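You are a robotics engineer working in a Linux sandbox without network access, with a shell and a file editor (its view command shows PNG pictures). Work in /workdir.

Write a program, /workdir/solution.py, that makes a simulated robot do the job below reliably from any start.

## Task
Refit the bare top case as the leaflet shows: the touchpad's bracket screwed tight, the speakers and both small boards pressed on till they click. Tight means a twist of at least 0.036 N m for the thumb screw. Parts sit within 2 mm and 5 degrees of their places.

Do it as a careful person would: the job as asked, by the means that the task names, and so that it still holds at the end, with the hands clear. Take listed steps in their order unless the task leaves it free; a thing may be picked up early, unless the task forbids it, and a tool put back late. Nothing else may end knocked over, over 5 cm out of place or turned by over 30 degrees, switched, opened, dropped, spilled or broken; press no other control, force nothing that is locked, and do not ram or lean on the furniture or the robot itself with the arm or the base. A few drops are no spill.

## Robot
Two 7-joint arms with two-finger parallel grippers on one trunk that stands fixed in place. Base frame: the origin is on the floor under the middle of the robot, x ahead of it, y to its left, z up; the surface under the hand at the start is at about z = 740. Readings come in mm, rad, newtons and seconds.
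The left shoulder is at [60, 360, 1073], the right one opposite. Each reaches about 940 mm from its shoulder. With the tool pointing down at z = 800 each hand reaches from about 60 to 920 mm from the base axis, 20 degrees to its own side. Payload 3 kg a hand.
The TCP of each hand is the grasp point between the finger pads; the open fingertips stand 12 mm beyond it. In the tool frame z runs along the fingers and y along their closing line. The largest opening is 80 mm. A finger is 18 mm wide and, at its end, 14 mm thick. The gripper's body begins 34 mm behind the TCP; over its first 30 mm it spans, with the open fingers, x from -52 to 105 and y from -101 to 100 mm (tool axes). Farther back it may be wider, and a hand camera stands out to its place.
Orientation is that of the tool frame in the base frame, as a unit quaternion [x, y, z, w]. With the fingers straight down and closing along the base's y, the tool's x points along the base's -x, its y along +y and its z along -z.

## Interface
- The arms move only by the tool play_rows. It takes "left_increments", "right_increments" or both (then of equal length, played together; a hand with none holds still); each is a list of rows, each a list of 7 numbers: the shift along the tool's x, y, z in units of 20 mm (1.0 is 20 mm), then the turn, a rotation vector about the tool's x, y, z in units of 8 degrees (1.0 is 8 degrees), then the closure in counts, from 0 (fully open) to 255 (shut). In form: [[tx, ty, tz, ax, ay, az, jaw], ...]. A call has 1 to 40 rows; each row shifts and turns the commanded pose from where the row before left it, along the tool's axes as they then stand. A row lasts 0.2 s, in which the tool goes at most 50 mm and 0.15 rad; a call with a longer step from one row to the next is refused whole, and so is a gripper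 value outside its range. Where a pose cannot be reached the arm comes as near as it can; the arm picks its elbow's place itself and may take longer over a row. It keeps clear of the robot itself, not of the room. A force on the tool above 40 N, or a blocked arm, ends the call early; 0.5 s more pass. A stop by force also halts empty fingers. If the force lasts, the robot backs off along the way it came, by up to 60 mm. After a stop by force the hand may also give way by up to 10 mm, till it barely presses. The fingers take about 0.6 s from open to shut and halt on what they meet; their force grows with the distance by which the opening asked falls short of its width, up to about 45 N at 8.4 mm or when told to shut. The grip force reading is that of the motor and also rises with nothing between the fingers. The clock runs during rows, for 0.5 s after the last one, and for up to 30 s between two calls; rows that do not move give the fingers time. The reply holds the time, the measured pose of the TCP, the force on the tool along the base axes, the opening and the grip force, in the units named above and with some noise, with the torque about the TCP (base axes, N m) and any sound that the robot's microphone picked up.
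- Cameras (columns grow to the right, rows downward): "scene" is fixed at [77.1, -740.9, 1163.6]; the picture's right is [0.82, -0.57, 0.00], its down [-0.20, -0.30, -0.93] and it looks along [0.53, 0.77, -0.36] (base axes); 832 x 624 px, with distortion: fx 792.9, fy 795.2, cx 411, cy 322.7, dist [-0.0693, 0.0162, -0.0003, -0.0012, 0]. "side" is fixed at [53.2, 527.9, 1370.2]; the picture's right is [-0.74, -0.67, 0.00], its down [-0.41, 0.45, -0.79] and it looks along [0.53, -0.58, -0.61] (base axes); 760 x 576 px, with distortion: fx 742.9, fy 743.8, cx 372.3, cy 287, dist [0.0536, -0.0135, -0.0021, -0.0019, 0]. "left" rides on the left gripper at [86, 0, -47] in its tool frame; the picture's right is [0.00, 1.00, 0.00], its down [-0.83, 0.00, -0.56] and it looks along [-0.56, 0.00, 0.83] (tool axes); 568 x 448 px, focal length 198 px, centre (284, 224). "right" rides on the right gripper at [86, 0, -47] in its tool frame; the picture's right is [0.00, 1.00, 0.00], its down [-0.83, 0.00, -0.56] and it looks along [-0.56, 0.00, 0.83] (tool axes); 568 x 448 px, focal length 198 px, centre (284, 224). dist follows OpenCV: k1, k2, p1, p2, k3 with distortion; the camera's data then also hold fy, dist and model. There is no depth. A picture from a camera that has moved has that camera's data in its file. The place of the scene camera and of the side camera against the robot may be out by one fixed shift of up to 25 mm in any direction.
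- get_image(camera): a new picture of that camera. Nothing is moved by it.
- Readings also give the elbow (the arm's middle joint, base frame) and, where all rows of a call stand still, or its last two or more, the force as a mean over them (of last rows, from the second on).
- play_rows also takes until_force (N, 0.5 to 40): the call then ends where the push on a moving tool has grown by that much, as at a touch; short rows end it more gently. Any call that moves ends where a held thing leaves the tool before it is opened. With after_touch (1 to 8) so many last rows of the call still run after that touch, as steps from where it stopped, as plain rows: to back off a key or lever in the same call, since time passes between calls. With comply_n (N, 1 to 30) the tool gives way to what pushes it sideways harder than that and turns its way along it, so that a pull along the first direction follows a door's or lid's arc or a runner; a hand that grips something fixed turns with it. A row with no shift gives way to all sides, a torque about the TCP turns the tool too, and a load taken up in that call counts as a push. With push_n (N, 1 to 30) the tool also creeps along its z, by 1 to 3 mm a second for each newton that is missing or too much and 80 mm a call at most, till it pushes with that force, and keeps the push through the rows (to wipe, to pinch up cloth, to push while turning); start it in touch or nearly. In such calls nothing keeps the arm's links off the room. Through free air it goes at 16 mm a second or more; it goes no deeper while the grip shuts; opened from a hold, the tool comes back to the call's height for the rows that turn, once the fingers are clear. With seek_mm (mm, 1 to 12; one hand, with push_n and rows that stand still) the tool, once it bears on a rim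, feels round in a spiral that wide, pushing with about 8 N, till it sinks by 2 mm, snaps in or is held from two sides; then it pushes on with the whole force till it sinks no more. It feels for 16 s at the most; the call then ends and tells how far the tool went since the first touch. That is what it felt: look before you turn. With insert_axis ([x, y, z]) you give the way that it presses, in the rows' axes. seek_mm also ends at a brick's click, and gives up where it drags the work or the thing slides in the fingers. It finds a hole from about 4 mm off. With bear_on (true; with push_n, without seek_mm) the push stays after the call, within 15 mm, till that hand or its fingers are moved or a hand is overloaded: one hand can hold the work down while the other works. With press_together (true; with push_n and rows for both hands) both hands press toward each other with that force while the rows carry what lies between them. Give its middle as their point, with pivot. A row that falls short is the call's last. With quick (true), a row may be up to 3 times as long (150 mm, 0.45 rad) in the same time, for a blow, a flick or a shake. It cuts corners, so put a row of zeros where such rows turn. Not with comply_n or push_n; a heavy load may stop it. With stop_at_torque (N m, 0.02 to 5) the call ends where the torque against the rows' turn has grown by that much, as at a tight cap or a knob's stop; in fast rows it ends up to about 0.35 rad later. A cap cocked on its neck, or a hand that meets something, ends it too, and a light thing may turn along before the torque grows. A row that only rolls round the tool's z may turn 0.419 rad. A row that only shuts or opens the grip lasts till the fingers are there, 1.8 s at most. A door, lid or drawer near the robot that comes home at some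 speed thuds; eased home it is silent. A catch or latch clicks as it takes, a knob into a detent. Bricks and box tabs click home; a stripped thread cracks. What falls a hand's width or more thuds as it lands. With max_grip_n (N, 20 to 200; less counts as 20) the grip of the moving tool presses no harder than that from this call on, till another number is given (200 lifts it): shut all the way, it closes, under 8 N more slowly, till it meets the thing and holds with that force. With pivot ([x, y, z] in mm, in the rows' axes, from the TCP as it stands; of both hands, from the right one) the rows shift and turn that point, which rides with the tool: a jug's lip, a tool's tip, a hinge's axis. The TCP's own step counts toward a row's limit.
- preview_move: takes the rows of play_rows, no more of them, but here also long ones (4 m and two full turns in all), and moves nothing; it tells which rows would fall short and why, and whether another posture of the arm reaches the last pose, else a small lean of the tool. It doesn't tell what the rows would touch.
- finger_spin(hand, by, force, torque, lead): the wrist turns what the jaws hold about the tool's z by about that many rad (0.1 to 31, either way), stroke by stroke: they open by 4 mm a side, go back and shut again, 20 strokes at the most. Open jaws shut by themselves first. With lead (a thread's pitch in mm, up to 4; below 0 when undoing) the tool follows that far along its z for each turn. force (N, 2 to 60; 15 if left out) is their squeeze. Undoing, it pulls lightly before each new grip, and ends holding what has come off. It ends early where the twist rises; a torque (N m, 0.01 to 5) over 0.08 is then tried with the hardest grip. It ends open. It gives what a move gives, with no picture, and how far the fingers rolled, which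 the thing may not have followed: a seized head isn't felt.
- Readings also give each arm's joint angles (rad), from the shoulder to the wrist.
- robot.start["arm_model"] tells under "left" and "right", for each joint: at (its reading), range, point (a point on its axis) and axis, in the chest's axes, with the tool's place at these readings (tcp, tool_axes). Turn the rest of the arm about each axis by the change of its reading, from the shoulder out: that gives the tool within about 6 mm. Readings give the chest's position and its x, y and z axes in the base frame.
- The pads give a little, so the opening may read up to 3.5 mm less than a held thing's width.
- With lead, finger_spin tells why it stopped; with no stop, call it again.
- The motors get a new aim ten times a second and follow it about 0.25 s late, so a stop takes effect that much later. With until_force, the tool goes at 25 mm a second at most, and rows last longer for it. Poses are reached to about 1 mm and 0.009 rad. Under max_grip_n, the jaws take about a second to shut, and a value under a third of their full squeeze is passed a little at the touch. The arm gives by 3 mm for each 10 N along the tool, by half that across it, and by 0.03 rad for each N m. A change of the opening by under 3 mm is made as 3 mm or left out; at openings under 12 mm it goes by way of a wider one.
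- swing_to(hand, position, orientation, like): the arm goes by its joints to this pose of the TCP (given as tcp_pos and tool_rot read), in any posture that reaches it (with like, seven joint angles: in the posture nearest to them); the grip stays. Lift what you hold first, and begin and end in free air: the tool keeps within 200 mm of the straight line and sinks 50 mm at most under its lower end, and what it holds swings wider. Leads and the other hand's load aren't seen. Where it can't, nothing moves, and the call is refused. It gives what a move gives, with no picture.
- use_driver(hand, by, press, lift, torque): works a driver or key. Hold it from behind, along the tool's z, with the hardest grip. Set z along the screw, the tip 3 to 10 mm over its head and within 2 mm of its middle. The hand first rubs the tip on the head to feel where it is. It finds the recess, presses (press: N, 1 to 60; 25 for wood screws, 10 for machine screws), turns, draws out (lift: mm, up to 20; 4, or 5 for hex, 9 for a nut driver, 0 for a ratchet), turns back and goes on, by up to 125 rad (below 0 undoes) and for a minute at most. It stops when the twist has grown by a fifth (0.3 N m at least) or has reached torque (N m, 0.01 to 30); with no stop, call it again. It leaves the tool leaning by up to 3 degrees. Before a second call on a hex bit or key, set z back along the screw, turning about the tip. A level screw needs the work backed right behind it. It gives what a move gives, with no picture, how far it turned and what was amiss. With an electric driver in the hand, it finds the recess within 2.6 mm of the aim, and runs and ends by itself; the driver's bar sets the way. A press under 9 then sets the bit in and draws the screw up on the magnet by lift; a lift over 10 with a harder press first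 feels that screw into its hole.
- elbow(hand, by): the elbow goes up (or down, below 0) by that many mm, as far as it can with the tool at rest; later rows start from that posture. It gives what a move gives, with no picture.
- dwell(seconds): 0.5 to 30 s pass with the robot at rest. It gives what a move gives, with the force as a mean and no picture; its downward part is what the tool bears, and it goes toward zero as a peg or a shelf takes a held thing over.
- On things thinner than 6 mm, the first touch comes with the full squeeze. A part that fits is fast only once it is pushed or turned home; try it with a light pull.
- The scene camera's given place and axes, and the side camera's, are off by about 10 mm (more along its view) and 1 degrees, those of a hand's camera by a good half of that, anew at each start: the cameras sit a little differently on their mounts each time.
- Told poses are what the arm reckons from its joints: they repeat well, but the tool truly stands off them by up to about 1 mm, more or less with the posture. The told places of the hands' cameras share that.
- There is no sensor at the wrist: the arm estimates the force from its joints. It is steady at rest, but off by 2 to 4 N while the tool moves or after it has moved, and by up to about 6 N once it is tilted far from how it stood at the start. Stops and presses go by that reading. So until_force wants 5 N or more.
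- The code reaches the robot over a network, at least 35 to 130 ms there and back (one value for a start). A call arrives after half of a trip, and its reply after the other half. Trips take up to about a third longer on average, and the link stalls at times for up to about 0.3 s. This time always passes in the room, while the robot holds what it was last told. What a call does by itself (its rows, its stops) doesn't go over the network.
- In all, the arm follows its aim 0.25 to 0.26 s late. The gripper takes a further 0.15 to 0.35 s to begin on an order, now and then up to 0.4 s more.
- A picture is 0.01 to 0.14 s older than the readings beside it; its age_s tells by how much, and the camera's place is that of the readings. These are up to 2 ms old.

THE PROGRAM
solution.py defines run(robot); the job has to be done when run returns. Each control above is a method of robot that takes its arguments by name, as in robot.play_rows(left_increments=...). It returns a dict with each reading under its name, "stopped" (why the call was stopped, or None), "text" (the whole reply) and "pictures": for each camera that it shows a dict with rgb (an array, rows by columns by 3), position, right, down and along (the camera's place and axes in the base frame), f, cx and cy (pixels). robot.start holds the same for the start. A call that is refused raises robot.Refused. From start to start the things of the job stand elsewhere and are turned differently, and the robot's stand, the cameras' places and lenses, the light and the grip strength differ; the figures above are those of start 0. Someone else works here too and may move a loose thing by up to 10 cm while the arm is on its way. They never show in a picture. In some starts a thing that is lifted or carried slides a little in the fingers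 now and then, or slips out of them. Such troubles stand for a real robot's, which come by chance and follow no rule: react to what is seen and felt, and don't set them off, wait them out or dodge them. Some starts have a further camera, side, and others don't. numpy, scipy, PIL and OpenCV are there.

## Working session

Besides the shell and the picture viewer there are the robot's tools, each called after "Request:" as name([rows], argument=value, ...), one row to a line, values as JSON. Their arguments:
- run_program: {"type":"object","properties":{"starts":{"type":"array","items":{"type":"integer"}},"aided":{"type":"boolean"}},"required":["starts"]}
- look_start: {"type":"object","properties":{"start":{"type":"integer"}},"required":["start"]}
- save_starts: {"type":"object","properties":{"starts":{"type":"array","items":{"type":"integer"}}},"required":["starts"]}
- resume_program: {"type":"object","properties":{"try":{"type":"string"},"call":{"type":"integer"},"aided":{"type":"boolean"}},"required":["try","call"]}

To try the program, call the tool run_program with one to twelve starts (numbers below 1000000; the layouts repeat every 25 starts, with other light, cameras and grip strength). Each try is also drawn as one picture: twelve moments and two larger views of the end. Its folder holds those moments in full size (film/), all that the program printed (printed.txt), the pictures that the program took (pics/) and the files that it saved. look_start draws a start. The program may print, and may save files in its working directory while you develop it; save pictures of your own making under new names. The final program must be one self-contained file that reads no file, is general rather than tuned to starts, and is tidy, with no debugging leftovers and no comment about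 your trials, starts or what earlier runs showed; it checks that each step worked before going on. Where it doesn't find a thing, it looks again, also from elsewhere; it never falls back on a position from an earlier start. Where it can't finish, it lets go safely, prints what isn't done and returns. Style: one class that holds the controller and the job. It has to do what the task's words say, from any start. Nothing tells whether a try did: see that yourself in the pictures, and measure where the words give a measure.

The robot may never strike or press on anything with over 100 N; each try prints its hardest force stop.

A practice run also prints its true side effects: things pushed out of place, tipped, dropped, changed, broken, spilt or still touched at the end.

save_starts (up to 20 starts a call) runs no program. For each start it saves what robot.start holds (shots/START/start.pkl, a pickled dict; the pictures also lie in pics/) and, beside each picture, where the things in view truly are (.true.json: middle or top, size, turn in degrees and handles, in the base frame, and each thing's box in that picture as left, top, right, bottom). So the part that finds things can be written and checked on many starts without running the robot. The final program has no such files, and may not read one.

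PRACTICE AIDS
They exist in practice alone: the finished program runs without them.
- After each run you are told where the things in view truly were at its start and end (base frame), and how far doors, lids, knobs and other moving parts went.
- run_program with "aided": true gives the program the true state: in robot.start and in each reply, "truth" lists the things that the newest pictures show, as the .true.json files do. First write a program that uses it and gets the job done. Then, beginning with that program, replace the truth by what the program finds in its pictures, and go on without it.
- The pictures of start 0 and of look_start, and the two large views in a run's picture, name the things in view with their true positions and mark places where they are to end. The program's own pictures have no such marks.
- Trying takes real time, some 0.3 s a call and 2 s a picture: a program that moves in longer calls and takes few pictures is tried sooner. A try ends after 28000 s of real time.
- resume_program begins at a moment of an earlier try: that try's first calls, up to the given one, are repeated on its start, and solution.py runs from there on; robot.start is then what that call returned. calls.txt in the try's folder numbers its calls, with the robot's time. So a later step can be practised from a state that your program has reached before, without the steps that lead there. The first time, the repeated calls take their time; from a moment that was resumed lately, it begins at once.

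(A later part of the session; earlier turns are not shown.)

```bash
cd /workdir; cat src/f_class.py | head -520
```

```text
# ---------------------------------------------------------------- the controller and the job

WIDE, HOVER = 80, 25
GENTLE, FIRM = 20, 200
ATTEMPTS = 12
QUICK_STROKES = 18
# Places of the left hand (x, y, z, yaw, lean) for looking at the case from far to near, and round the job board's rim.
LOOKOUTS = [(-40, 290, 150, 0, 15), (25, 250, 125, -70, 0), (-60, 20, 130, 0, 15), (-50, 0, 75, 0, 0), (-50, 0, 75, -120, 0)]
OUTPOSTS = [(-10, 180, 85, 0, 0), (110, 170, 85, 0, 10), (110, 360, 90, 0, 10), (-30, 380, 90, 10, 10),
            (-170, 350, 90, 0, 0), (-170, 120, 90, 0, 0)]


class Refit:
    """Drives both arms through the leaflet's steps. A mishap raises RuntimeError, and the step begins anew."""

    def __init__(self, robot):
        self.robot, self.reading = robot, robot.start
        self.shoulder = {hand: np.add(robot.start["chest position"], robot.start["arm_model"][hand]["point"][0])
                         for hand in SIDE}
        self.aim = {hand: self.told(hand) for hand in SIDE}
        self.opening = dict.fromkeys(SIDE, WIDE)
        self.mount = {}
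        self.case = self.leaflet = self.held = None
        self.things, self.spots, self.blanks, self.failures = [], [], [], []
        self.surveys = 0

    # ------------------------------------------------------------ the job

    def run(self):
        before, after = ([(name, partial(self.install, kind, level(*seat))) for name, kind, seat in parts]
                         for parts in (STEPS_BEFORE_SCREWS, STEPS_AFTER_SCREWS))
        screws = [(f"thumb screw {number}", partial(self.fasten, level(*hole, SCREW_STARTED)))
                  for number, hole in enumerate(HOLES, 1)]
        steps = [("finding the case", self.get_ready)] + before + screws + after
        while steps and self.persist(*steps[0]):
            steps.pop(0)
        self.persist("clearing the hands", self.retire)
        print("Not done: " + ", ".join(name for name, _ in steps) if steps else "The top case is refitted.")

    def persist(self, name, step):
        """Try a step until it says that it is done."""
        for _ in range(ATTEMPTS):
            try:
                self.let_go()
                if step():
                    return True
            except (RuntimeError, self.robot.Refused) as mishap:
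                print(f"{name}: {mishap}")
        return False

    def fail(self, tool, mishap):
        """Give a step up, and shun from now on the pose of the tool at which it went wrong."""
        self.failures.append(tool)
        raise RuntimeError(mishap)

    def get_ready(self):
        self.find_case()
        self.survey()
        self.find_screws()
        return True

    def retire(self):
        for hand in SIDE if self.case is not None else ():
            self.cross(hand, self.parking(hand))
        return True

    def install(self, kind, seat):
        """Put a part on its seat, and press it on if it is one that clicks."""
        part, grips, targets = self.part_for(kind, seat), part_grips(kind), [(self.case @ seat, 0)]
        self.make_room(part, seat)
        plan = self.plan(part, grips, targets)
        self.examine(part, plan and plan.hand)
        seated = self.sits(part, seat)
        if not part.attached and (kind.clicks or not seated):
            plan = self.plan(part, grips, targets)
            if not plan:
                self.set_aside(part)
                return False
            self.take(part, plan)
            if not seated:
                self.lift(plan.hand)
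                self.lower_onto(seat)
            if kind.clicks:
                self.press_on(seat)
            self.release()
            self.examine(part, plan.hand)
        part.done = self.sits(part, seat)
        if not part.done:
            raise RuntimeError("it does not sit in its place")
        return True

    def lower_onto(self, seat):
        hand, kind = self.held.hand, self.held.kind
        travel = 3.5 if kind.clicks else 1.8
        self.line_up(seat)
        self.feel(hand, (0, 0, -kind.depth - 6))
        if self.height_over(seat) > travel:
            self.push(hand, 10)
        if self.height_over(seat) > travel:
            self.push(hand, 10, seek_mm=2.5)
        if self.height_over(seat) > travel and not self.held.attached:
            raise RuntimeError("it does not go down onto its seat")

    def press_on(self, seat):
        """Press the held part harder and harder until it clicks."""
        part = self.held
        for force in (16, 26, 35):
            if not part.attached:
                self.feel(part.hand, (0, 0, -16), force, speed=1.2)
        part.attached = part.attached or self.height_over(seat) < 0.8
        if not part.attached:
            self.release()
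            raise RuntimeError("it does not click")

    def sits(self, part, seat):
        """Whether a part that has just been examined lies on a seat."""
        if apart(part.pose, self.case @ seat) < 10:
            self.refit_case(part.views)
        error, slack = inverse(self.case @ seat) @ part.pose, 2 if part.attached else 1
        turned = wrapped(heading(error), 180 if part.kind.symmetric else 360)
        return max(apart(error, np.eye(4)) / 1.8, abs(error[2, 3]) / 1.7, abs(turned) / 3.5, tilt(error) / 4.5) < slack

    def fasten(self, hole):
        """Start a screw in a hole and turn it tight."""
        screw = self.screw_for(hole)
        if not screw.attached:
            self.make_room(screw, hole)
            self.examine(screw)
            plan = posture(screw.pose) == UPRIGHT and self.plan(screw, driving_grips(), [(self.case @ hole, 0)])
            if not plan:
                self.set_aside(screw)
                return False
            self.pick(screw, plan)
            self.line_up(hole)
            if not self.feel(plan.hand, (0, 0, -11), speed=1.5) or not -2.5 < self.height_over(hole) < 1.7:
                raise RuntimeError("it does not go into its hole")
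            self.run_down()
        tight = self.tighten(screw)
        screw.attached = self.head_height(screw.hand, hole) < SCREW_STARTED - 1.3
        screw.done = tight and screw.attached
        if not screw.done:
            raise RuntimeError("it is not tight yet" if screw.attached else "its thread has not taken")
        screw.pose = raised(self.case @ hole, SCREW_TIGHT - SCREW_STARTED)
        return True

    def run_down(self):
        """Turn the held screw most of its way in, by quarter turns that keep the fingers off the pins."""
        screw, hand, axis = self.held, self.held.hand, self.aim[self.held.hand]
        screw.pose, screw.axis = self.told(hand) @ inverse(screw.grip.tool), inverse(self.case) @ axis
        self.held, screw.attached, misses = None, True, 0
        self.play(hand, [(axis @ level(0, 0, 0, angle), 0) for angle in (22.5, 45)])
        for stroke in range(QUICK_STROKES):
            back = [(axis @ level(0, 0, stroke / 8, angle), 14.5) for angle in np.linspace(45, -45, 5)]
            forth = [(axis @ level(0, 0, (stroke + step / 4) / 8, 22.5 * step - 45), 0) for step in range(5)]
            misses += self.play(hand, back + forth) or not self.holds(hand, screw.grip)
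            if misses > 1:
                break

    def tighten(self, screw):
        """Turn a started screw on until it takes the twist; tells whether it did."""
        hand, start = screw.hand, self.case @ screw.axis @ level(0, 0, 2.4, -43)
        if np.linalg.norm(self.aim[hand][:3, 3] - start[:3, 3]) > 5:
            self.opening[hand] = 15
            self.travel(hand, raised(start, HOVER))
        self.jaws(hand, 15)
        for _ in range(16):
            self.move(hand, start, speed=8)
            self.note(self.robot.finger_spin(hand=hand, by=1.5, force=15, torque=0.055, lead=0.5))
            self.aim[hand], self.opening[hand] = self.told(hand), max(15, self.width(hand))
            tight = "rose to the torque" in self.reading["text"]
            if tight or "hold nothing" in self.reading["text"]:
                break
        self.withdraw(hand)
        return tight

    # ------------------------------------------------------------ making room

    def make_room(self, newcomer, seat):
        """Set aside what lies on a seat or where the fingers will be."""
        room = Record(pose=self.case @ seat, form=newcomer.form)
        for thing in self.loose():
            for _ in range(4):
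                footprint = moved(thing.pose, underside(thing.form)) * (1, 1, 0) + (0, 0, room.pose[2, 3])
                if thing is not newcomer and clearance([room], footprint) < 23:
                    self.examine(thing)
                    self.set_aside(thing)

    def set_aside(self, thing):
        """Bring a thing to the free strip that both hands reach; a screw is stood upright on the way if it can be."""
        if thing.form is not SCREW:
            ways = [(part_grips(thing.kind, skews), UPRIGHT) for skews in ([0], (-12, 12, -24, 24))]
        else:
            angle = posture(thing.pose)
            ways = [(head_grips(angle), angle)]
            if angle == LEANING:
                ways.insert(0, (head_grips(angle, squarely=True), UPRIGHT))
            elif angle != UPRIGHT and (plan := self.plan(thing, shank_grips(angle))):
                self.pick(thing, plan)
                self.hand_over()
                return self.put_down()
        for grips, angle in ways:
            if plan := self.plan(thing, grips, self.free_places(thing, angle)):
                self.pick(thing, plan)
                return self.set_down(plan.target)
        if thing.form is not SCREW:
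            raise RuntimeError("no grip reaches the part")
        self.sweep(thing)

    def hand_over(self):
        """Pass a screw that is held by its shank to the other hand, which takes it by its head."""
        screw, giver = self.held, self.held.hand
        taker, grasp = OTHER[giver], driving_grips()[0]
        for angle, height in ((60, 40), (60, 60), (LYING, 105)):
            x, _, z = moved(self.case, (-150, 0, height))
            place = level(x, 0, z, 90 * SIDE[taker]) @ tipped(angle)
            points = moved(place, np.vstack([moved(each.tool, hand_points(0, 24)) for each in (screw.grip, grasp)]))
            if clearance(self.obstacles(), points) > 25:
                break
        self.travel(giver, place @ screw.grip.tool)
        meeting = self.told(giver) @ inverse(screw.grip.tool) @ grasp.tool
        self.opening[taker] = 24
        self.cross(taker, meeting @ level(0, 0, -60))
        self.settle(taker, meeting @ level(0, 0, -10))
        self.feel(taker, 10 * meeting[:3, 2])
        self.jaws(taker, 0, max_grip_n=GENTLE)
        if self.holds(taker, grasp):
            screw.hand, screw.grip, screw.angle = taker, grasp, UPRIGHT
        empty = OTHER[screw.hand]
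        self.jaws(empty, 20)
        self.move(empty, shifted(self.aim[empty], (0, 60 * SIDE[empty], 0)), speed=15)

    def sweep(self, screw):
        """Push a screw that no grip reaches to a more open or a nearer place."""
        obstacles, middle, options = self.obstacles(screw), self.resting(screw)[:3, 3], []
        ground, tools = surface(self.floors(), middle[:2]), pushers()
        for hand, direction in product(SIDE, range(0, 360, 15)):
            frame = level(*middle, direction)
            starts = frame @ tools
            costs = self.effort(hand, starts, (0, 0), obstacles)
            for distance in (15, 30, 45):
                shift = distance * frame[:3, 0]
                lane = moved(frame, cloud(range(3, distance), (-3, 3), [0]))[:, :2]
                before, after = (max(0, self.wrist(hand, pose(at, pointing(0)))[0] - 690) for at in (middle, middle + shift))
                if surface(obstacles, lane).max() > ground + 1 or after > before:
                    break
                costs = np.maximum(costs, self.effort(hand, shifted(starts, shift), (0, 0), obstacles))
                uneven = np.abs(surface(obstacles, grid(around(shifted(frame, shift * 0.8), 24), 2)) - ground) > 1
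                total = costs + distance / 30 + 20 * uneven.mean() + after / 4 + tools[:, 2, 3] / 3 + np.abs(tools[:, 1, 3]) / 5
                options.append((total.min(), hand, starts[total.argmin()], shift))
        cost, hand, start, shift = min(options, key=lambda option: option[0], default=[np.inf] * 4)
        if cost == np.inf:
            raise RuntimeError("the fingers cannot get at the screw")
        self.opening[hand] = 0
        self.travel(hand, raised(start, HOVER))
        self.come_down(hand, start)
        self.feel(hand, shift, 10)
        screw.pose = shifted(screw.pose, shift * 0.8)
        self.move(hand, shifted(self.aim[hand], -4 * shift / np.linalg.norm(shift)), speed=4)
        self.withdraw(hand)

    def free_places(self, thing, angle):
        """Poses, each with a cost, at which a thing tipped by an angle can rest on the strip before the case."""
        height = MAT + (SCREW_HEIGHT[angle] if thing.form is SCREW else 0)
        places = [level(x, y, height, yaw) @ tipped(angle)
                  for x, y, yaw in product((-175, -150), range(-180, 181, 30), range(-180, 180, 30))]
        points = carried(places, underside(thing.form))
        gaps = clearance(self.obstacles(thing)[1:], moved(self.case, points * (1, 1, 0) + (0, 0, MAT)))
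        options = []
        for place, gap, nearest in zip(places, gaps, points[..., 0].min(1)):
            if gap > 8 and nearest > -198:
                turned = 0 if thing.form is SCREW else abs(heading(place)) / 30
                options.append((self.case @ place, (40 - gap) / 5 + abs((self.case @ place)[1, 3]) / 100 + turned))
        return sorted(options, key=lambda option: option[1])[:72]

    # ------------------------------------------------------------ finding things

    def find_case(self):
        for place in ((420, 200, 1000), (480, 280, 1040), None):
            fits = [fit(CASE, guess, [view], (20, 20, 10, 1.5, 1.5, 5), (6, 4, 3, 2, 1.5))
                    for view in map(self.look, SIDE)
                    for guess in search(CASE, (BENCH_HEIGHT - BENCH, 0.5), [view], (350, 950, -400, 400), range(0, 360, 4), 4, 3)]
            found, support = best_of(fits)
            if support > 0.5:
                self.case = level(*found[:2, 3], BENCH_HEIGHT - BENCH, heading(found))
                return
            for hand in SIDE if place else ():
                self.move(hand, pose(np.multiply(place, (1, SIDE[hand], 1)), pointing(0)))
        raise RuntimeError("the case is not in sight")

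    def survey(self):
        """Look the job board over with both hands, each time from other places, and note what lies where."""
        ahead, inward, lower, swing = [(0, 0, 0, 0), (40, -40, 20, -30), (-40, 60, 20, 30)][self.surveys % 3]
        self.surveys += 1
        views = []
        for hand, side in SIDE.items():
            own, self.opening[hand] = [], WIDE
            for x, y, z, yaw, lean in LOOKOUTS + OUTPOSTS:
                place = pose((x + ahead, side * (y - inward * (y > 100)), max(z - lower, 65)), pointing(side * (yaw + swing), lean))
                self.travel(hand, self.within_reach(hand, self.case @ place))
                own.append(self.look(hand))
            if hand not in self.mount:
                mount, case, support = calibrate(own[:len(LOOKOUTS)], self.case)
                if support < 0.6:
                    raise RuntimeError(f"the {hand} camera does not show the case clearly")
                self.mount[hand], self.case = mount, case
            views += [mounted(view, self.mount[hand]) for view in own]
        self.things = [thing for thing in self.things if thing.done or thing.attached or thing.form is SCREW]
        self.refit_case(nearest_views(views, self.case[:3, 3], 4))
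        self.find_leaflet(views)
        area = np.repeat(self.case[:2, 3], 2) + (-250, 220, -432, 432)
        for kind in (BRACKET, TOUCHPAD, SPEAKER, SPEAKER, PORT_BOARD, BAR, POWER_BOARD):
            if sum(thing.kind is kind for thing in self.things) < 1 + (kind is SPEAKER):
                found, support = find_part(kind, views, area, self.case[2, 3], self.things)
                if support > 0.5:
                    self.add(kind, found)
        self.spots = self.screw_spots(views, area, 10)

    def find_leaflet(self, views):
        area = np.repeat(self.case[:2, 3], 2) + (155, 280, -200, 200)
        fits = [fit(LEAFLET, guess, views, (9, 9, 1, 0.1, 0.1, 3), (8, 6, 4, 2, 1.5))
                for guess in search(LEAFLET, (self.case[2, 3] + BENCH, 0), views, area, range(-20, 21), 3, 8)]
        found, support = best_of(each for each in fits if each[0][0, 3] > area[0])
        if support > 0.5:
            self.leaflet = Record(pose=found, form=LEAFLET_ROOM)

    def screw_spots(self, views, area, count, searched=None):
        """Places in an area that may hold a screw and are not taken by a known thing, the likeliest first."""
        points = grid(area, 1.5)
        points = np.dstack([points, surface(self.floors(), points) + 6])
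        darkness = dark_spots(views, points)
        for blank in self.blanks:
            darkness[np.linalg.norm(points[..., :2] - blank[:2, 3], axis=2) < 9] *= 0.6
        known = [thing for thing in self.obstacles(searched)[1:] if not any(thing is floor for floor in self.floors())]
        spots = [(points[i, j], darkness[i, j]) for i, j in peaks(darkness, 5, 80)
                 if clearance(known, points[None, i, j] - (0, 0, 5)) > 2.5][:2 * count]
        rated = [(spot, dark + fit_screw(nearest_views(views, spot), spot, self.floors())[1]) for spot, dark in spots]
        return [spot for spot, _ in sorted(rated, key=lambda item: -item[1])[:count]]

    def find_screws(self):
        """Look closely at the likely spots until all screws are known."""
        while self.spots and sum(thing.form is SCREW for thing in self.things) < len(HOLES):
            spot = pose(self.spots.pop(0))
            if all(apart(spot, thing.pose) > 9 for thing in self.things):
                try:
                    self.examine(self.add(THUMB_SCREW, spot))
                except RuntimeError:
                    self.blanks.append(spot)

    def add(self, kind, place):
        self.things.append(Record(kind=kind, form=kind.form, pose=place, hand=None, views=[], done=False, attached=False))
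        return self.things[-1]

    def loose(self, kind=None):
        return [thing for thing in self.things if not thing.done and (kind is None or thing.kind is kind)]

    def part_for(self, kind, seat):
        """A loose part of a kind; of two, the one that lies farther to the seat's side."""
        if not self.loose(kind):
            self.survey()
        if not self.loose(kind):
            raise RuntimeError("the part is not in sight")
        return max(self.loose(kind), key=lambda part: part.pose[1, 3] * seat[1, 3])

    def screw_for(self, hole):
        """The loose screw that is nearest to a hole."""
        self.find_screws()
        if not self.loose(THUMB_SCREW):
            self.survey()
            self.find_screws()
        if not self.loose(THUMB_SCREW):
            raise RuntimeError("no screw is in sight")
        return min(self.loose(THUMB_SCREW), key=lambda screw: apart(screw.pose, self.case @ hole))

    def examine(self, thing, hand=None):
        """Measure a thing from close by. Follow it if it has been moved, and forget it if it is gone."""
        for _ in range(3):
            expected = thing.pose
            thing.hand, thing.views = self.close_views(hand, expected[:3, 3], 3 if thing.form is SCREW else 2)
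            thing.pose, hand = self.recognise(thing), None
            if thing.pose is None:
                break
            if apart(thing.pose, expected) < 20:
                return
        self.things = [other for other in self.things if other is not thing]
        raise RuntimeError("it is not where it was seen")

    def recognise(self, thing):
        """The pose of a thing in its views, at or near where it was; None if they do not show it."""
        others, area = [other for other in self.things if other is not thing], around(thing.pose, 130)
        if thing.form is SCREW:
            found, score = fit_screw(thing.views, thing.pose[:3, 3], self.floors())
            if score < 0.55:
                spots = self.screw_spots(thing.views, area, 2, thing)
                found, score = best_of([(found, score)] + [fit_screw(thing.views, spot, self.floors()) for spot in spots])
            return found if score > 0.47 and all(apart(found, other.pose) > 7 for other in others) else None
        found, support = fit_part(thing.kind, thing.pose, thing.views, others)
        if support < 0.7:
            found, support = best_of([(found, support), find_part(thing.kind, thing.views, area, self.case[2, 3], others)])
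        return found if support > 0.55 else None

    def close_views(self, hand, point, count):
        """The hand that has looked at a point from several sides, and its views."""
        tools = [pose(point + (0, 0, height) - back * pointing(yaw)[:, 0], pointing(yaw))
                 for yaw, back, height in product(range(0, 360, 20), (45, 0, -45, -90, -130), (40, 65, 100))]
        rays = np.array([(tool @ CAMERA)[:3, 3] - point for tool in tools])
        distances = np.linalg.norm(rays, axis=1)
        costs = {each: self.effort(each, tools, (WIDE, WIDE), self.obstacles(), 20) + distances / 20 for each in SIDE}
        hand = hand or min(SIDE, key=lambda each: costs[each].min() + 0.5 * self.is_parked(each))
        costs, views, self.opening[hand] = costs[hand], [], WIDE
        if costs.min() == np.inf:
            raise RuntimeError("it lies out of reach")
        for _ in range(count):
            swings = np.array([self.yaw(hand, tool) for tool in tools]) - self.yaw(hand, self.aim[hand])
            best = np.argmin(costs + np.abs(swings) / 80)
            self.travel(hand, tools[best])
            views.append(self.look(hand))
            angles = np.degrees(np.arccos(np.clip(rays @ rays[best] / distances / distances[best], -1, 1)))
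            costs = costs + np.maximum(45 - angles, 0) / 5
        return hand, views

    def confirm(self, thing, view):
        """Refine a thing's pose with one more view, and make sure that it still lies there."""
        others = [other for other in self.things if other is not thing]
        spread = screw_spread(thing.pose) if thing.form is SCREW else (2, 2, 2, 0.3, 0.3, 2)
        found, _ = fit(thing.form, thing.pose, thing.views + [view], spread, (3, 2, 1.5, 1.5), others)
        if apart(found, thing.pose) > 3 or fit(thing.form, found, [view], [0.2] * 6, (1.5, 1.5), others)[1] < 0.3:
            raise RuntimeError("it has been moved")
        thing.pose = found

    def head_height(self, hand, hole):
        """How high a screw's head stands over the case's floor at a hole; infinite if none does."""
        _, views = self.close_views(hand, (self.case @ hole)[:3, 3], 2)
        self.refit_case(views)
        found, support = best_of(fit(SCREW_HEAD, raised(self.case @ hole, lift), views, (0.5, 0.5, 1, 0.1, 0.1, 0.1), (2, 1.5, 1.5))
                                 for lift in (-3, -2, -1, 0, 1))
        return (inverse(self.case) @ found)[2, 3] if support > 0.4 else np.inf

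    def refit_case(self, views):
        """Measure the case anew; what is fitted to it goes along."""
        measure = partial(fit, CASE, views=views, spread=(1.5, 1.5, 0.6, 0.02, 0.02, 0.3), blockers=self.things)
        found, support = measure(self.case, reaches=(2, 2, 1.5, 1.5))
        if support < 0.72:
            guesses = search(CASE, (self.case[2, 3], 0.5), views, around(self.case, 50), heading(self.case) + np.arange(-4, 5), 2, 2)
            slid = best_of(map(measure, guesses + [self.case]))
            found, support = slid if slid[1] > max(0.7, support + 0.15) else (found, support)
        if support < 0.4:
            raise RuntimeError("the case is not where it was")
        for thing in self.things:
            if thing.done or thing.attached:
                thing.pose = found @ inverse(self.case) @ thing.pose
        self.case = found

    def refit_grip(self, view):
        """Measure how the held thing sits in the fingers, where it may have slid."""
        thing, tool = self.held, self.told(self.held.hand)
        guess, axes = tool @ inverse(thing.grip.tool), np.abs(thing.grip.tool[:3, :3])
        found, support = fit(thing.form, guess, [view], np.r_[axes @ (0.3, 0.1, 0.8), 0.2, 0.2, 0.2], (3, 2, 1.5, 1.5))
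        if thing.form is not SCREW:
            slid = fit(thing.form, guess, [view], np.r_[axes @ (3, 0.1, 3), axes @ (0.2, 5, 0.2)], (8, 6, 4, 3, 2, 1.5, 1.5))
            found, support = slid if slid[1] > support + 0.1 else (found, support)
        if support < 0.3 or thing.form is SCREW and np.linalg.norm((found - guess)[:3, 3]) > 2:
            raise RuntimeError("it has slid in the fingers")
        thing.pose, thing.grip.tool = found, inverse(found) @ tool

    def look(self, hand):
        picture = self.robot.get_image(camera=hand)["pictures"][hand]
        return view_of(picture, self.told(hand)[:3, 3], self.width(hand), self.mount.get(hand, np.eye(4)))

    # ------------------------------------------------------------ planning

    def floors(self):
        """What a screw may rest on."""
        return [Record(pose=self.case, form=GROUND)] + [thing for thing in self.things if thing.done and thing.kind is BRACKET]

    def obstacles(self, but=None):
        """All that a hand may run into, the ground first."""
        leaflet = self.leaflet or Record(pose=self.case @ level(150, 0, BENCH), form=UNSEEN_LEAFLET_ROOM)
        fixed = [Record(pose=self.case, form=GROUND), Record(pose=self.case, form=FIXTURES), leaflet]
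        return fixed + [thing for thing in self.things if thing is not but and thing is not self.held]

    def resting(self, thing):
        """A thing's pose, lifted out of its floor if it was measured a little too low."""
        least = surface(self.floors(), thing.pose[:2, 3]) + (SCREW_HEIGHT[posture(thing.pose)] if thing.form is SCREW else 0)
        return raised(thing.pose, np.clip(least - thing.pose[2, 3], 0, 1.5))

    def easy_yaw(self, hand, tool):
        """The yaw at which the wrist is in the middle of its range."""
        x, y, _ = tool[:3, 3] - self.shoulder[hand]
        return math.degrees(math.atan2(y, x)) - SIDE[hand] * min(45, 90 - tilt(tool[:3, :3] @ DOWN))

    def yaw(self, hand, tool):
        easy = self.easy_yaw(hand, tool)
        return easy + wrapped(heading(tool[:3, :3] @ DOWN) - easy)

    def wrist(self, hand, tool):
        """How far the wrist is from the shoulder, and how far it is twisted from the middle of its range."""
        x, y, z = moved(inverse(tool), self.shoulder[hand]) + (0, 0, 207)
        return math.hypot(z, math.hypot(x, y) - 88), abs(wrapped(math.degrees(math.atan2(y, x)) + 45 * SIDE[hand]))

    def strain(self, hand, tool):
        """How awkward a pose is for an arm; infinite if it is out of reach."""
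        stretch, twist = self.wrist(hand, tool)
        if stretch > 713 or twist > 157 or apart(tool, self.parking(OTHER[hand])) < 330:
            return np.inf
        return twist / 200 + max(0, twist - 110) / 20 + max(0, stretch - 680) / 10 + tilt(tool[:3, :3] @ DOWN) / 8

    def within_reach(self, hand, tool):
        """A pose drawn up or toward the shoulder until the arm reaches it and the hand is clear of the room."""
        inward = (self.shoulder[hand] - tool[:3, 3]) * (1, 1, 0)
        shifts = np.array([share * inward + (0, 0, up) for share, up in product(np.arange(0, 0.4, 0.02), (0, 30, 60, 100))])
        costs = self.effort(hand, [shifted(tool, shift) for shift in shifts], (WIDE, WIDE), self.obstacles(), 20)
        return shifted(tool, shifts[np.argmin(costs + np.linalg.norm(shifts, axis=1) / 40)])

    def effort(self, hand, tools, jaws, obstacles, margin=6):
        """The cost of each tool pose: its strain, earlier failures, and the room for the jaws between two openings."""
        tools, failed = np.array(tools), 0
        for failure in self.failures:
            alike = np.abs((tools[:, :3, 1:3] * failure[:3, 1:3]).sum(1))
            failed += (alike > (0.94, 0.98)).all(1) & (np.linalg.norm((tools - failure)[:, :2, 3], axis=1) < 8)
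        costs = np.array([self.strain(hand, tool) for tool in tools]) + np.where(failed < 2, 5 * failed, np.inf)
```

```bash
cd /workdir; sed -n '520,800p' src/f_class.py; cat dev/harness.py; cat dev/p1.py | head -20
```

```text
        costs = np.array([self.strain(hand, tool) for tool in tools]) + np.where(failed < 2, 5 * failed, np.inf)
        able = np.isfinite(costs)
        if able.any():
            gaps = clearance(obstacles, carried(tools[able], hand_points(*jaws)))
            costs[able] += np.where(gaps > margin / 6, np.maximum(margin - gaps, 0) / 2, np.inf)
        return costs

    def plan(self, thing, grips, targets=None):
        """The easiest hand and grip that take a thing to one of the targets (poses with costs), or None."""
        best, obstacles, place = None, self.obstacles(thing), self.resting(thing)
        for hand in SIDE:
            tools = [place @ each.spin @ each.tool for each in grips]
            costs = self.effort(hand, tools, (grips[0].width, grips[0].opening), obstacles)
            costs += np.array([each.cost for each in grips]) + (hand != thing.hand)
            for index in np.argsort(costs)[:3000 // len(targets or [None])]:
                if costs[index] < (best.cost if best else np.inf):
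                    target, cost = (None, 0) if targets is None else self.best_target(hand, grips[index], targets, obstacles)
                    if costs[index] + cost < (best.cost if best else np.inf):
                        best = Record(hand=hand, grip=grips[index], target=target, cost=costs[index] + cost)
        return best

    def best_target(self, hand, grasp, targets, obstacles):
        if not targets:
            return None, np.inf
        costs = self.effort(hand, [target @ grasp.tool for target, _ in targets], (grasp.width, grasp.opening), obstacles)
        costs += [cost for _, cost in targets]
        return targets[costs.argmin()][0], costs.min()

    # ------------------------------------------------------------ taking and leaving

    def pick(self, thing, plan):
        self.take(thing, plan)
        self.lift(plan.hand)

    def take(self, thing, plan):
        """Close the fingers on a thing where it lies."""
        hand, grasp = plan.hand, Record(**vars(plan.grip))
        if thing.hand != hand:
            thing.hand, thing.views = self.close_views(hand, thing.pose[:3, 3], 2)
        self.opening[hand] = grasp.opening
        self.travel(hand, raised(thing.pose @ grasp.spin @ grasp.tool, HOVER))
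        self.confirm(thing, self.look(hand))
        goal = thing.pose @ grasp.spin @ grasp.tool
        self.come_down(hand, goal @ level(grasp.entry, 0, 0))
        if grasp.entry:
            self.move(hand, self.aim[hand] @ level(-grasp.entry - 0.7, 0, 0), speed=1)
        self.jaws(hand, 0, max_grip_n=GENTLE if thing.form is SCREW else FIRM)
        if not self.holds(hand, grasp):
            self.fail(goal, "the fingers have missed it")
        if not grasp.entry:
            grasp.tool = grasp.tool @ nudge(six_of(inverse(goal) @ self.told(hand)) * (1, 0, 1, 0, 1, 0))
        self.held, thing.grip = thing, grasp
        thing.angle = posture(thing.pose) if thing.form is SCREW else UPRIGHT

    def come_down(self, hand, goal):
        """Lower open fingers to a pose, making sure that nothing is in their way."""
        self.settle(hand, raised(goal, 10))
        for gain in (1, 0.5):
            rest = self.told(hand)[2, 3] - goal[2, 3]
            if rest > 0.6:
                self.feel(hand, (0, 0, -gain * rest))
        if self.told(hand)[2, 3] - goal[2, 3] > 1.5:
            self.fail(goal, "the fingers have met something")

    def lift(self, hand):
        """Raise the held thing, unless something holds it fast."""
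        if self.feel(hand, (0, 0, 12), 15, speed=4):
            self.release()
            raise RuntimeError("it is held fast")
        self.move(hand, raised(self.aim[hand], HOVER - 12), speed=12)

    def line_up(self, seat):
        """Bring the held thing just over its seat, by what the camera shows of both."""
        thing, hand = self.held, self.held.hand
        for height, approach in ((HOVER, self.travel), (thing.kind.depth + 3, partial(self.move, speed=8))):
            approach(hand, raised(self.case @ seat @ thing.grip.tool, height))
            view = self.look(hand)
            self.refit_grip(view)
            self.refit_case([view])
        self.settle(hand, raised(self.case @ seat @ thing.grip.tool, height), np.abs(thing.form.solids[:, 3]).max())

    def height_over(self, seat):
        return (self.told(self.held.hand) @ inverse(self.held.grip.tool))[2, 3] - (self.case @ seat)[2, 3]

    def set_down(self, target):
        hand, goal = self.held.hand, target @ self.held.grip.tool
        self.travel(hand, raised(goal, HOVER))
        self.move(hand, raised(goal, 6), speed=10)
        self.feel(hand, (0, 0, -11), speed=1.5)
        self.release()

    def put_down(self):
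        """Set the held thing on the free strip, or else right below the hand."""
        thing, hand = self.held, self.held.hand
        target, cost = self.best_target(hand, thing.grip, self.free_places(thing, thing.angle), self.obstacles())
        if cost < np.inf:
            return self.set_down(target)
        self.feel(hand, (0, 0, self.case[2, 3] + BENCH - self.told(hand)[2, 3]))
        self.release()

    def release(self):
        thing, hand, self.held = self.held, self.held.hand, None
        thing.pose = self.told(hand) @ inverse(thing.grip.tool)
        for opening in (thing.grip.width + 2, thing.grip.opening):
            self.jaws(hand, opening)
        self.withdraw(hand)

    def withdraw(self, hand):
        self.resume(hand)
        self.move(hand, raised(self.aim[hand], HOVER), speed=10)

    def let_go(self):
        """Leave both hands empty and above the work."""
        for hand in SIDE if self.case is not None else ():
            is_low = self.told(hand)[2, 3] < self.case[2, 3] + 32
            if self.held and self.held.hand == hand and self.held.attached:
                self.release()
            elif self.held and self.held.hand == hand:
                if is_low:
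                    self.lift(hand)
                self.put_down()
            elif is_low:
                self.jaws(hand, min(max(self.opening[hand], self.width(hand) + 7), WIDE))
                self.withdraw(hand)

    # ------------------------------------------------------------ moving

    def parking(self, hand):
        return pose((350, 500 * SIDE[hand], 990), pointing(-10 * SIDE[hand]))

    def is_parked(self, hand):
        return apart(self.aim[hand], self.parking(hand)) < 20

    def travel(self, hand, goal):
        """Take a hand to a pose, with the other one out of its way."""
        if not self.is_parked(OTHER[hand]):
            self.cross(OTHER[hand], self.parking(OTHER[hand]))
        self.cross(hand, goal)

    def cross(self, hand, goal):
        """Take a hand to a pose by the lowest way that is clear."""
        start, obstacles = self.aim[hand], self.obstacles()
        points = hand_points(*sorted((self.width(hand), max(self.opening[hand], self.width(hand)))))
        laden = self.held and self.held.hand == hand
        if laden:
            points = np.vstack([points, moved(inverse(self.held.grip.tool), underside(self.held.form))])
        routes = [[start, goal]]
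        for back, height in product((0, 90), (50, 70, 100, 150, 200)):
            a, b = (raised(end, max(0, self.case[2, 3] + height - end[2, 3])) for end in (start, goal))
            routes.append([start, a, shifted(a, (-back, 0, 0)), shifted(b, (-back, 0, 0)), b, goal])
        wanted, tried = min(20, clearance(obstacles, carried([start, goal], points)).min() - 1), []
        for route in routes:
            tools = [tool for a, b in zip(route, route[1:]) for tool in self.path(hand, a, b, 15)]
            tried.append((route, clearance(obstacles, carried(tools, points)).min()))
            if tried[-1][1] >= wanted:
                break
        route, _ = best_of(tried)
        self.move(hand, *[b for a, b in zip(route, route[1:]) if not np.allclose(a, b)], goal, speed=30 if laden else 45)
        self.resume(hand)

    def path(self, hand, start, goal, speed):
        """Poses from one to another, a row apart, that keep the wrist within its range and end gently."""
        ends = []
        for tool in (start, goal):
            yaw = self.yaw(hand, tool)
            ends.append(np.r_[tool[:3, 3], yaw, six_of(pose(rotation=tool[:3, :3] @ DOWN @ turn(0, 0, -yaw)))[3:]])
        change = ends[1] - ends[0]
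        rows = max(np.linalg.norm(change[:3]) / speed, np.linalg.norm(change[3:]) / 7.8)
        count = math.ceil(rows - 0.3)
        shares = np.minimum(np.arange(1, count + 2) / (count + 0.3), 1)
        return [pose(at[:3], turn(*at[4:]) @ turn(0, 0, at[3]) @ DOWN) for at in ends[0] + np.outer(shares, change)]

    def move(self, hand, *goals, speed=45, **options):
        tools = [tool for a, b in zip((self.aim[hand], *goals), goals) for tool in self.path(hand, a, b, speed)]
        if self.play(hand, [(tool, self.opening[hand]) for tool in tools], **options) and not options:
            self.fail(goals[-1], f"the {hand} arm has not arrived")

    def settle(self, hand, goal, lever=0):
        """Go to a pose and correct what the arm falls short; with a lever, also its turn about the vertical."""
        self.move(hand, goal, speed=10)
        for gain in (0.8, 0.4):
            aim, told = self.aim[hand], self.told(hand)
            shift, swing = goal[:3, 3] - told[:3, 3], (lever > 0) * heading(goal @ inverse(told))
            if np.linalg.norm(shift * (1, 1, 0.4)) > 0.4 or lever * math.radians(abs(swing)) > 0.4:
                self.move(hand, pose(aim[:3, 3] + gain * shift, turn(0, 0, gain * swing) @ aim[:3, :3]), speed=10)

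    def feel(self, hand, shift, force=6, speed=2.5):
        """Shift a hand until the force on it has grown by so much; tells whether it did."""
        start, direction = self.aim[hand], np.divide(shift, np.linalg.norm(shift))
        self.move(hand, shifted(start, shift), speed=speed, until_force=force)
        if self.reading["stopped"]:
            self.aim[hand] = shifted(start, direction * (direction @ (self.told(hand) - start)[:3, 3]))
        return bool(self.reading["stopped"])

    def push(self, hand, force, **options):
        self.play(hand, [(self.aim[hand], self.opening[hand])] * 8, push_n=force, insert_axis=list(-self.aim[hand][2, :3]), **options)
        self.aim[hand] = pose(self.told(hand)[:3, 3], self.aim[hand][:3, :3])

    def jaws(self, hand, opening, **options):
        self.play(hand, [(self.aim[hand], opening)] * 3, **options)

    def resume(self, hand):
        """Go on from where a hand is, if that is clearly not where it was sent."""
        aim, told = self.aim[hand], self.told(hand)
        error = six_of(inverse(aim) @ told)
        if np.linalg.norm(error[3:]) > 1.5:
            self.aim[hand] = told
        elif np.linalg.norm(error[:3]) > 1.5:
            self.aim[hand] = pose(told[:3, 3], aim[:3, :3])

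    def play(self, hand, steps, **options):
        """Play a row for each pose and opening; tells whether the robot stopped early or fell short."""
        for first in range(0, len(steps), 40):
            rows, aim = [], self.aim[hand]
            for tool, opening in steps[first:first + 40]:
                step = six_of(inverse(aim) @ tool) / (20, 20, 20, 8, 8, 8)
                rows.append(step.round(6).tolist() + [round(255 * (1 - opening / WIDE))])
                aim = tool
            self.note(self.robot.play_rows(**{f"{hand}_increments": rows}, **options))
            halted = self.reading["stopped"] or np.abs(six_of(inverse(aim) @ self.told(hand))).max() > 6
            self.aim[hand], self.opening[hand] = self.told(hand) if halted else aim, opening
            self.check_load()
            if halted:
                return True
        return False

    def check_load(self):
        thing = self.held
        if thing and not self.holds(thing.hand, thing.grip):
            below = self.told(thing.hand) @ inverse(thing.grip.tool)
            self.held, thing.pose = None, level(*below[:2, 3], self.case[2, 3], heading(below))
            raise RuntimeError("it has slipped out of the fingers")

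    def note(self, reading):
        self.reading = reading
        if self.held and self.held.form is not SCREW and self.held.kind.clicks and "snap" in reading["text"]:
            self.held.attached = True

    def holds(self, hand, grasp):
        return 0.75 * grasp.width - 1 < self.width(hand) < grasp.width + 2.5

    def width(self, hand):
        return self.reading[f"{hand}_grip_width"]

    def told(self, hand):
        return pose(self.reading[f"{hand}_tcp_pos"], Rotation.from_quat(self.reading[f"{hand}_tool_rot"]).as_matrix())


def run(robot):
    Refit(robot).run()


# ================================================================ development harness
import pickle as _pk, time as _time, traceback as _tb, inspect as _insp
np.set_printoptions(suppress=True, linewidth=200, precision=2)
_LOG = open(globals().get('_LOGNAME', 'log.txt'), 'w', buffering=1)
_KN = {id(TOUCHPAD): 'touchpad', id(BRACKET): 'bracket', id(SPEAKER): 'speaker', id(POWER_BOARD): 'power', id(PORT_BOARD): 'port', id(BAR): 'bar', id(THUMB_SCREW): 'screw'}
_FN = {id(k.form): _KN[id(k)] for k in (TOUCHPAD, BRACKET, SPEAKER, POWER_BOARD, PORT_BOARD, BAR, THUMB_SCREW)}
_FN.update({id(CASE): 'CASE', id(SCREW_HEAD): 'HEAD', id(LEAFLET): 'LEAFLET'})
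_S = Record(depth=0, job=None, quiet=0)
def _log(*a): print('%6.1f' % (_S.job.reading['t'] if _S.job else 0), ' ' * _S.depth + ' '.join(map(str, a)), file=_LOG)
def _fmt(x):
    if isinstance(x, np.ndarray) and x.shape == (4, 4):
        c = _S.job.case if _S.job and _S.job.case is not None and x[2, 3] > 500 and x is not _S.job.case else np.eye(4)
        T = inverse(c) @ x
        if tilt(T) > 100 and x[2, 3] > 759: T = pose(T[:3, 3], T[:3, :3] @ DOWN)
        return '<%.1f %.1f %.1f y%.1f t%.1f>' % (*T[:3, 3], heading(T), tilt(T))
    if isinstance(x, np.ndarray): return str(x) if x.size < 8 else 'arr'
    if isinstance(x, float): return '%.2f' % x
    if isinstance(x, Record):
        if hasattr(x, 'kind'): return _KN[id(x.kind)] + (_fmt(x.pose) if x.pose is not None else '?')
        if id(x) in _KN: return _KN[id(x)]
        if id(x) in _FN: return _FN[id(x)]
        if hasattr(x, 'grip'): return 'plan(%s c%.1f w%s %s)' % (x.hand, x.cost, x.grip.width, _fmt(x.target))
        return '.'
    if isinstance(x, (list, tuple)): return '[%s]' % (' '.join(map(_fmt, x)) if len(x) < 4 else len(x))
    return 'f' if callable(x) else str(x)
def _wrap(name, f, method=True, quiet=False, enter=True):
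    def g(*a, **k):
        if _S.quiet: return f(*a, **k)
        head = name + ' ' + ' '.join(_fmt(x) for x in a[method:])
        if enter: _log(head)
        _S.depth += 1; _S.quiet += quiet; t0 = _time.process_time()
        try: r = f(*a, **k)
        except Exception as e:
            _S.depth -= 1; _S.quiet -= quiet; _log(name, '!!', repr(e)); raise
        _S.depth -= 1; _S.quiet -= quiet; dt = _time.process_time() - t0
        if r is not None or not enter: _log(name if enter else head, '->', _fmt(r), '(%.0fs)' % dt if quiet and dt > 2 else '')
        return r
    return g
for _n in 'persist install lower_onto press_on take fasten run_down tighten make_room set_aside hand_over sweep find_case survey find_leaflet examine recognise confirm head_height refit_case refit_grip come_down lift line_up set_down put_down release settle push sits'.split():
    if hasattr(Refit, _n): setattr(Refit, _n, _wrap(_n, getattr(Refit, _n)))
for _n in 'plan screw_spots height_over'.split():
    if hasattr(Refit, _n): setattr(Refit, _n, _wrap(_n, getattr(Refit, _n), quiet=True, enter=False))
for _n in 'fit fit_part find_part fit_screw calibrate'.split():
    globals()[_n] = _wrap(_n, globals()[_n], False, True, False)

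class _Proxy:
    def __init__(self, robot):
        self.r, self.start, self.Refused, self.n = robot, robot.start, robot.Refused, 0
        self.f = open('rec.pkl', 'wb') if not hasattr(robot, 'replay') else None
        self.save('start', {}, robot.start)
    def save(self, name, k, r):
        if self.f:
            r = dict(r)
            if 'pictures' in r: r['pictures'] = {c: {**p, 'rgb': None} for c, p in r['pictures'].items()}
            _pk.dump((name, k, r), self.f); self.f.flush()
    def __getattr__(self, name):
        def call(**k):
            self.n += 1
            try: r = getattr(self.r, name)(**k)
            except self.Refused as e:
                self.save(name, k, {'refused': str(e)}); _log('#%d' % self.n, name, 'REFUSED', e); raise
            self.save(name, k, r)
            if name == 'get_image': _log('#%d' % self.n, 'image', k['camera'])
            else:
                h = k.get('hand') or ('left' if 'left_increments' in k else 'right')
                T = pose(r[h + '_tcp_pos'], Rotation.from_quat(r[h + '_tool_rot']).as_matrix()); c = _S.job.case
                T = pose((T if c is None else inverse(c) @ T)[:3, 3], T[:3, :3] @ DOWN)
                extra = [l for l in r['text'].split('\n') if l.startswith(('heard', 'stopped', 'note')) or name != 'play_rows' and ':' in l and not l.startswith(('left', 'right', 't:', 'chest'))]
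                extra = ' | '.join(extra).replace("the force on the tool changed by as much as was asked; the commanded pose now lies on the row's line, as far along as the tool got", 'FORCE')
                _log('#%d' % self.n, h[0], len(k.get(h + '_increments', [])) or name, '<%.1f %.1f %.1f y%.1f t%.1f>' % (*T[:3, 3], heading(T), tilt(T)), 'w', r[h + '_grip_width'], 'F', r[h + '_ft_force'], 'J', ','.join('%.1f' % q for q in r[h + '_joint angles']),
                     ' '.join('%s=%s' % (a, b) for a, b in k.items() if not a.endswith(('increments', 'axis', 'hand'))), extra[:400])
            return r
        return call

def run(robot):
    _S.job = Refit(_Proxy(robot))
    try: _S.job.run()
    except Exception:
        _log(_tb.format_exc()); print(_tb.format_exc()[-700:])
    print('t', _S.job.reading['t'], 'cpu', round(_time.process_time()))
import re
def sub(f,a,b):
    p=f'/workdir/src/{f}.py'; s=open(p).read(); assert s.count(a)==1,(f,s.count(a),a); open(p,'w').write(s.replace(a,b))
```

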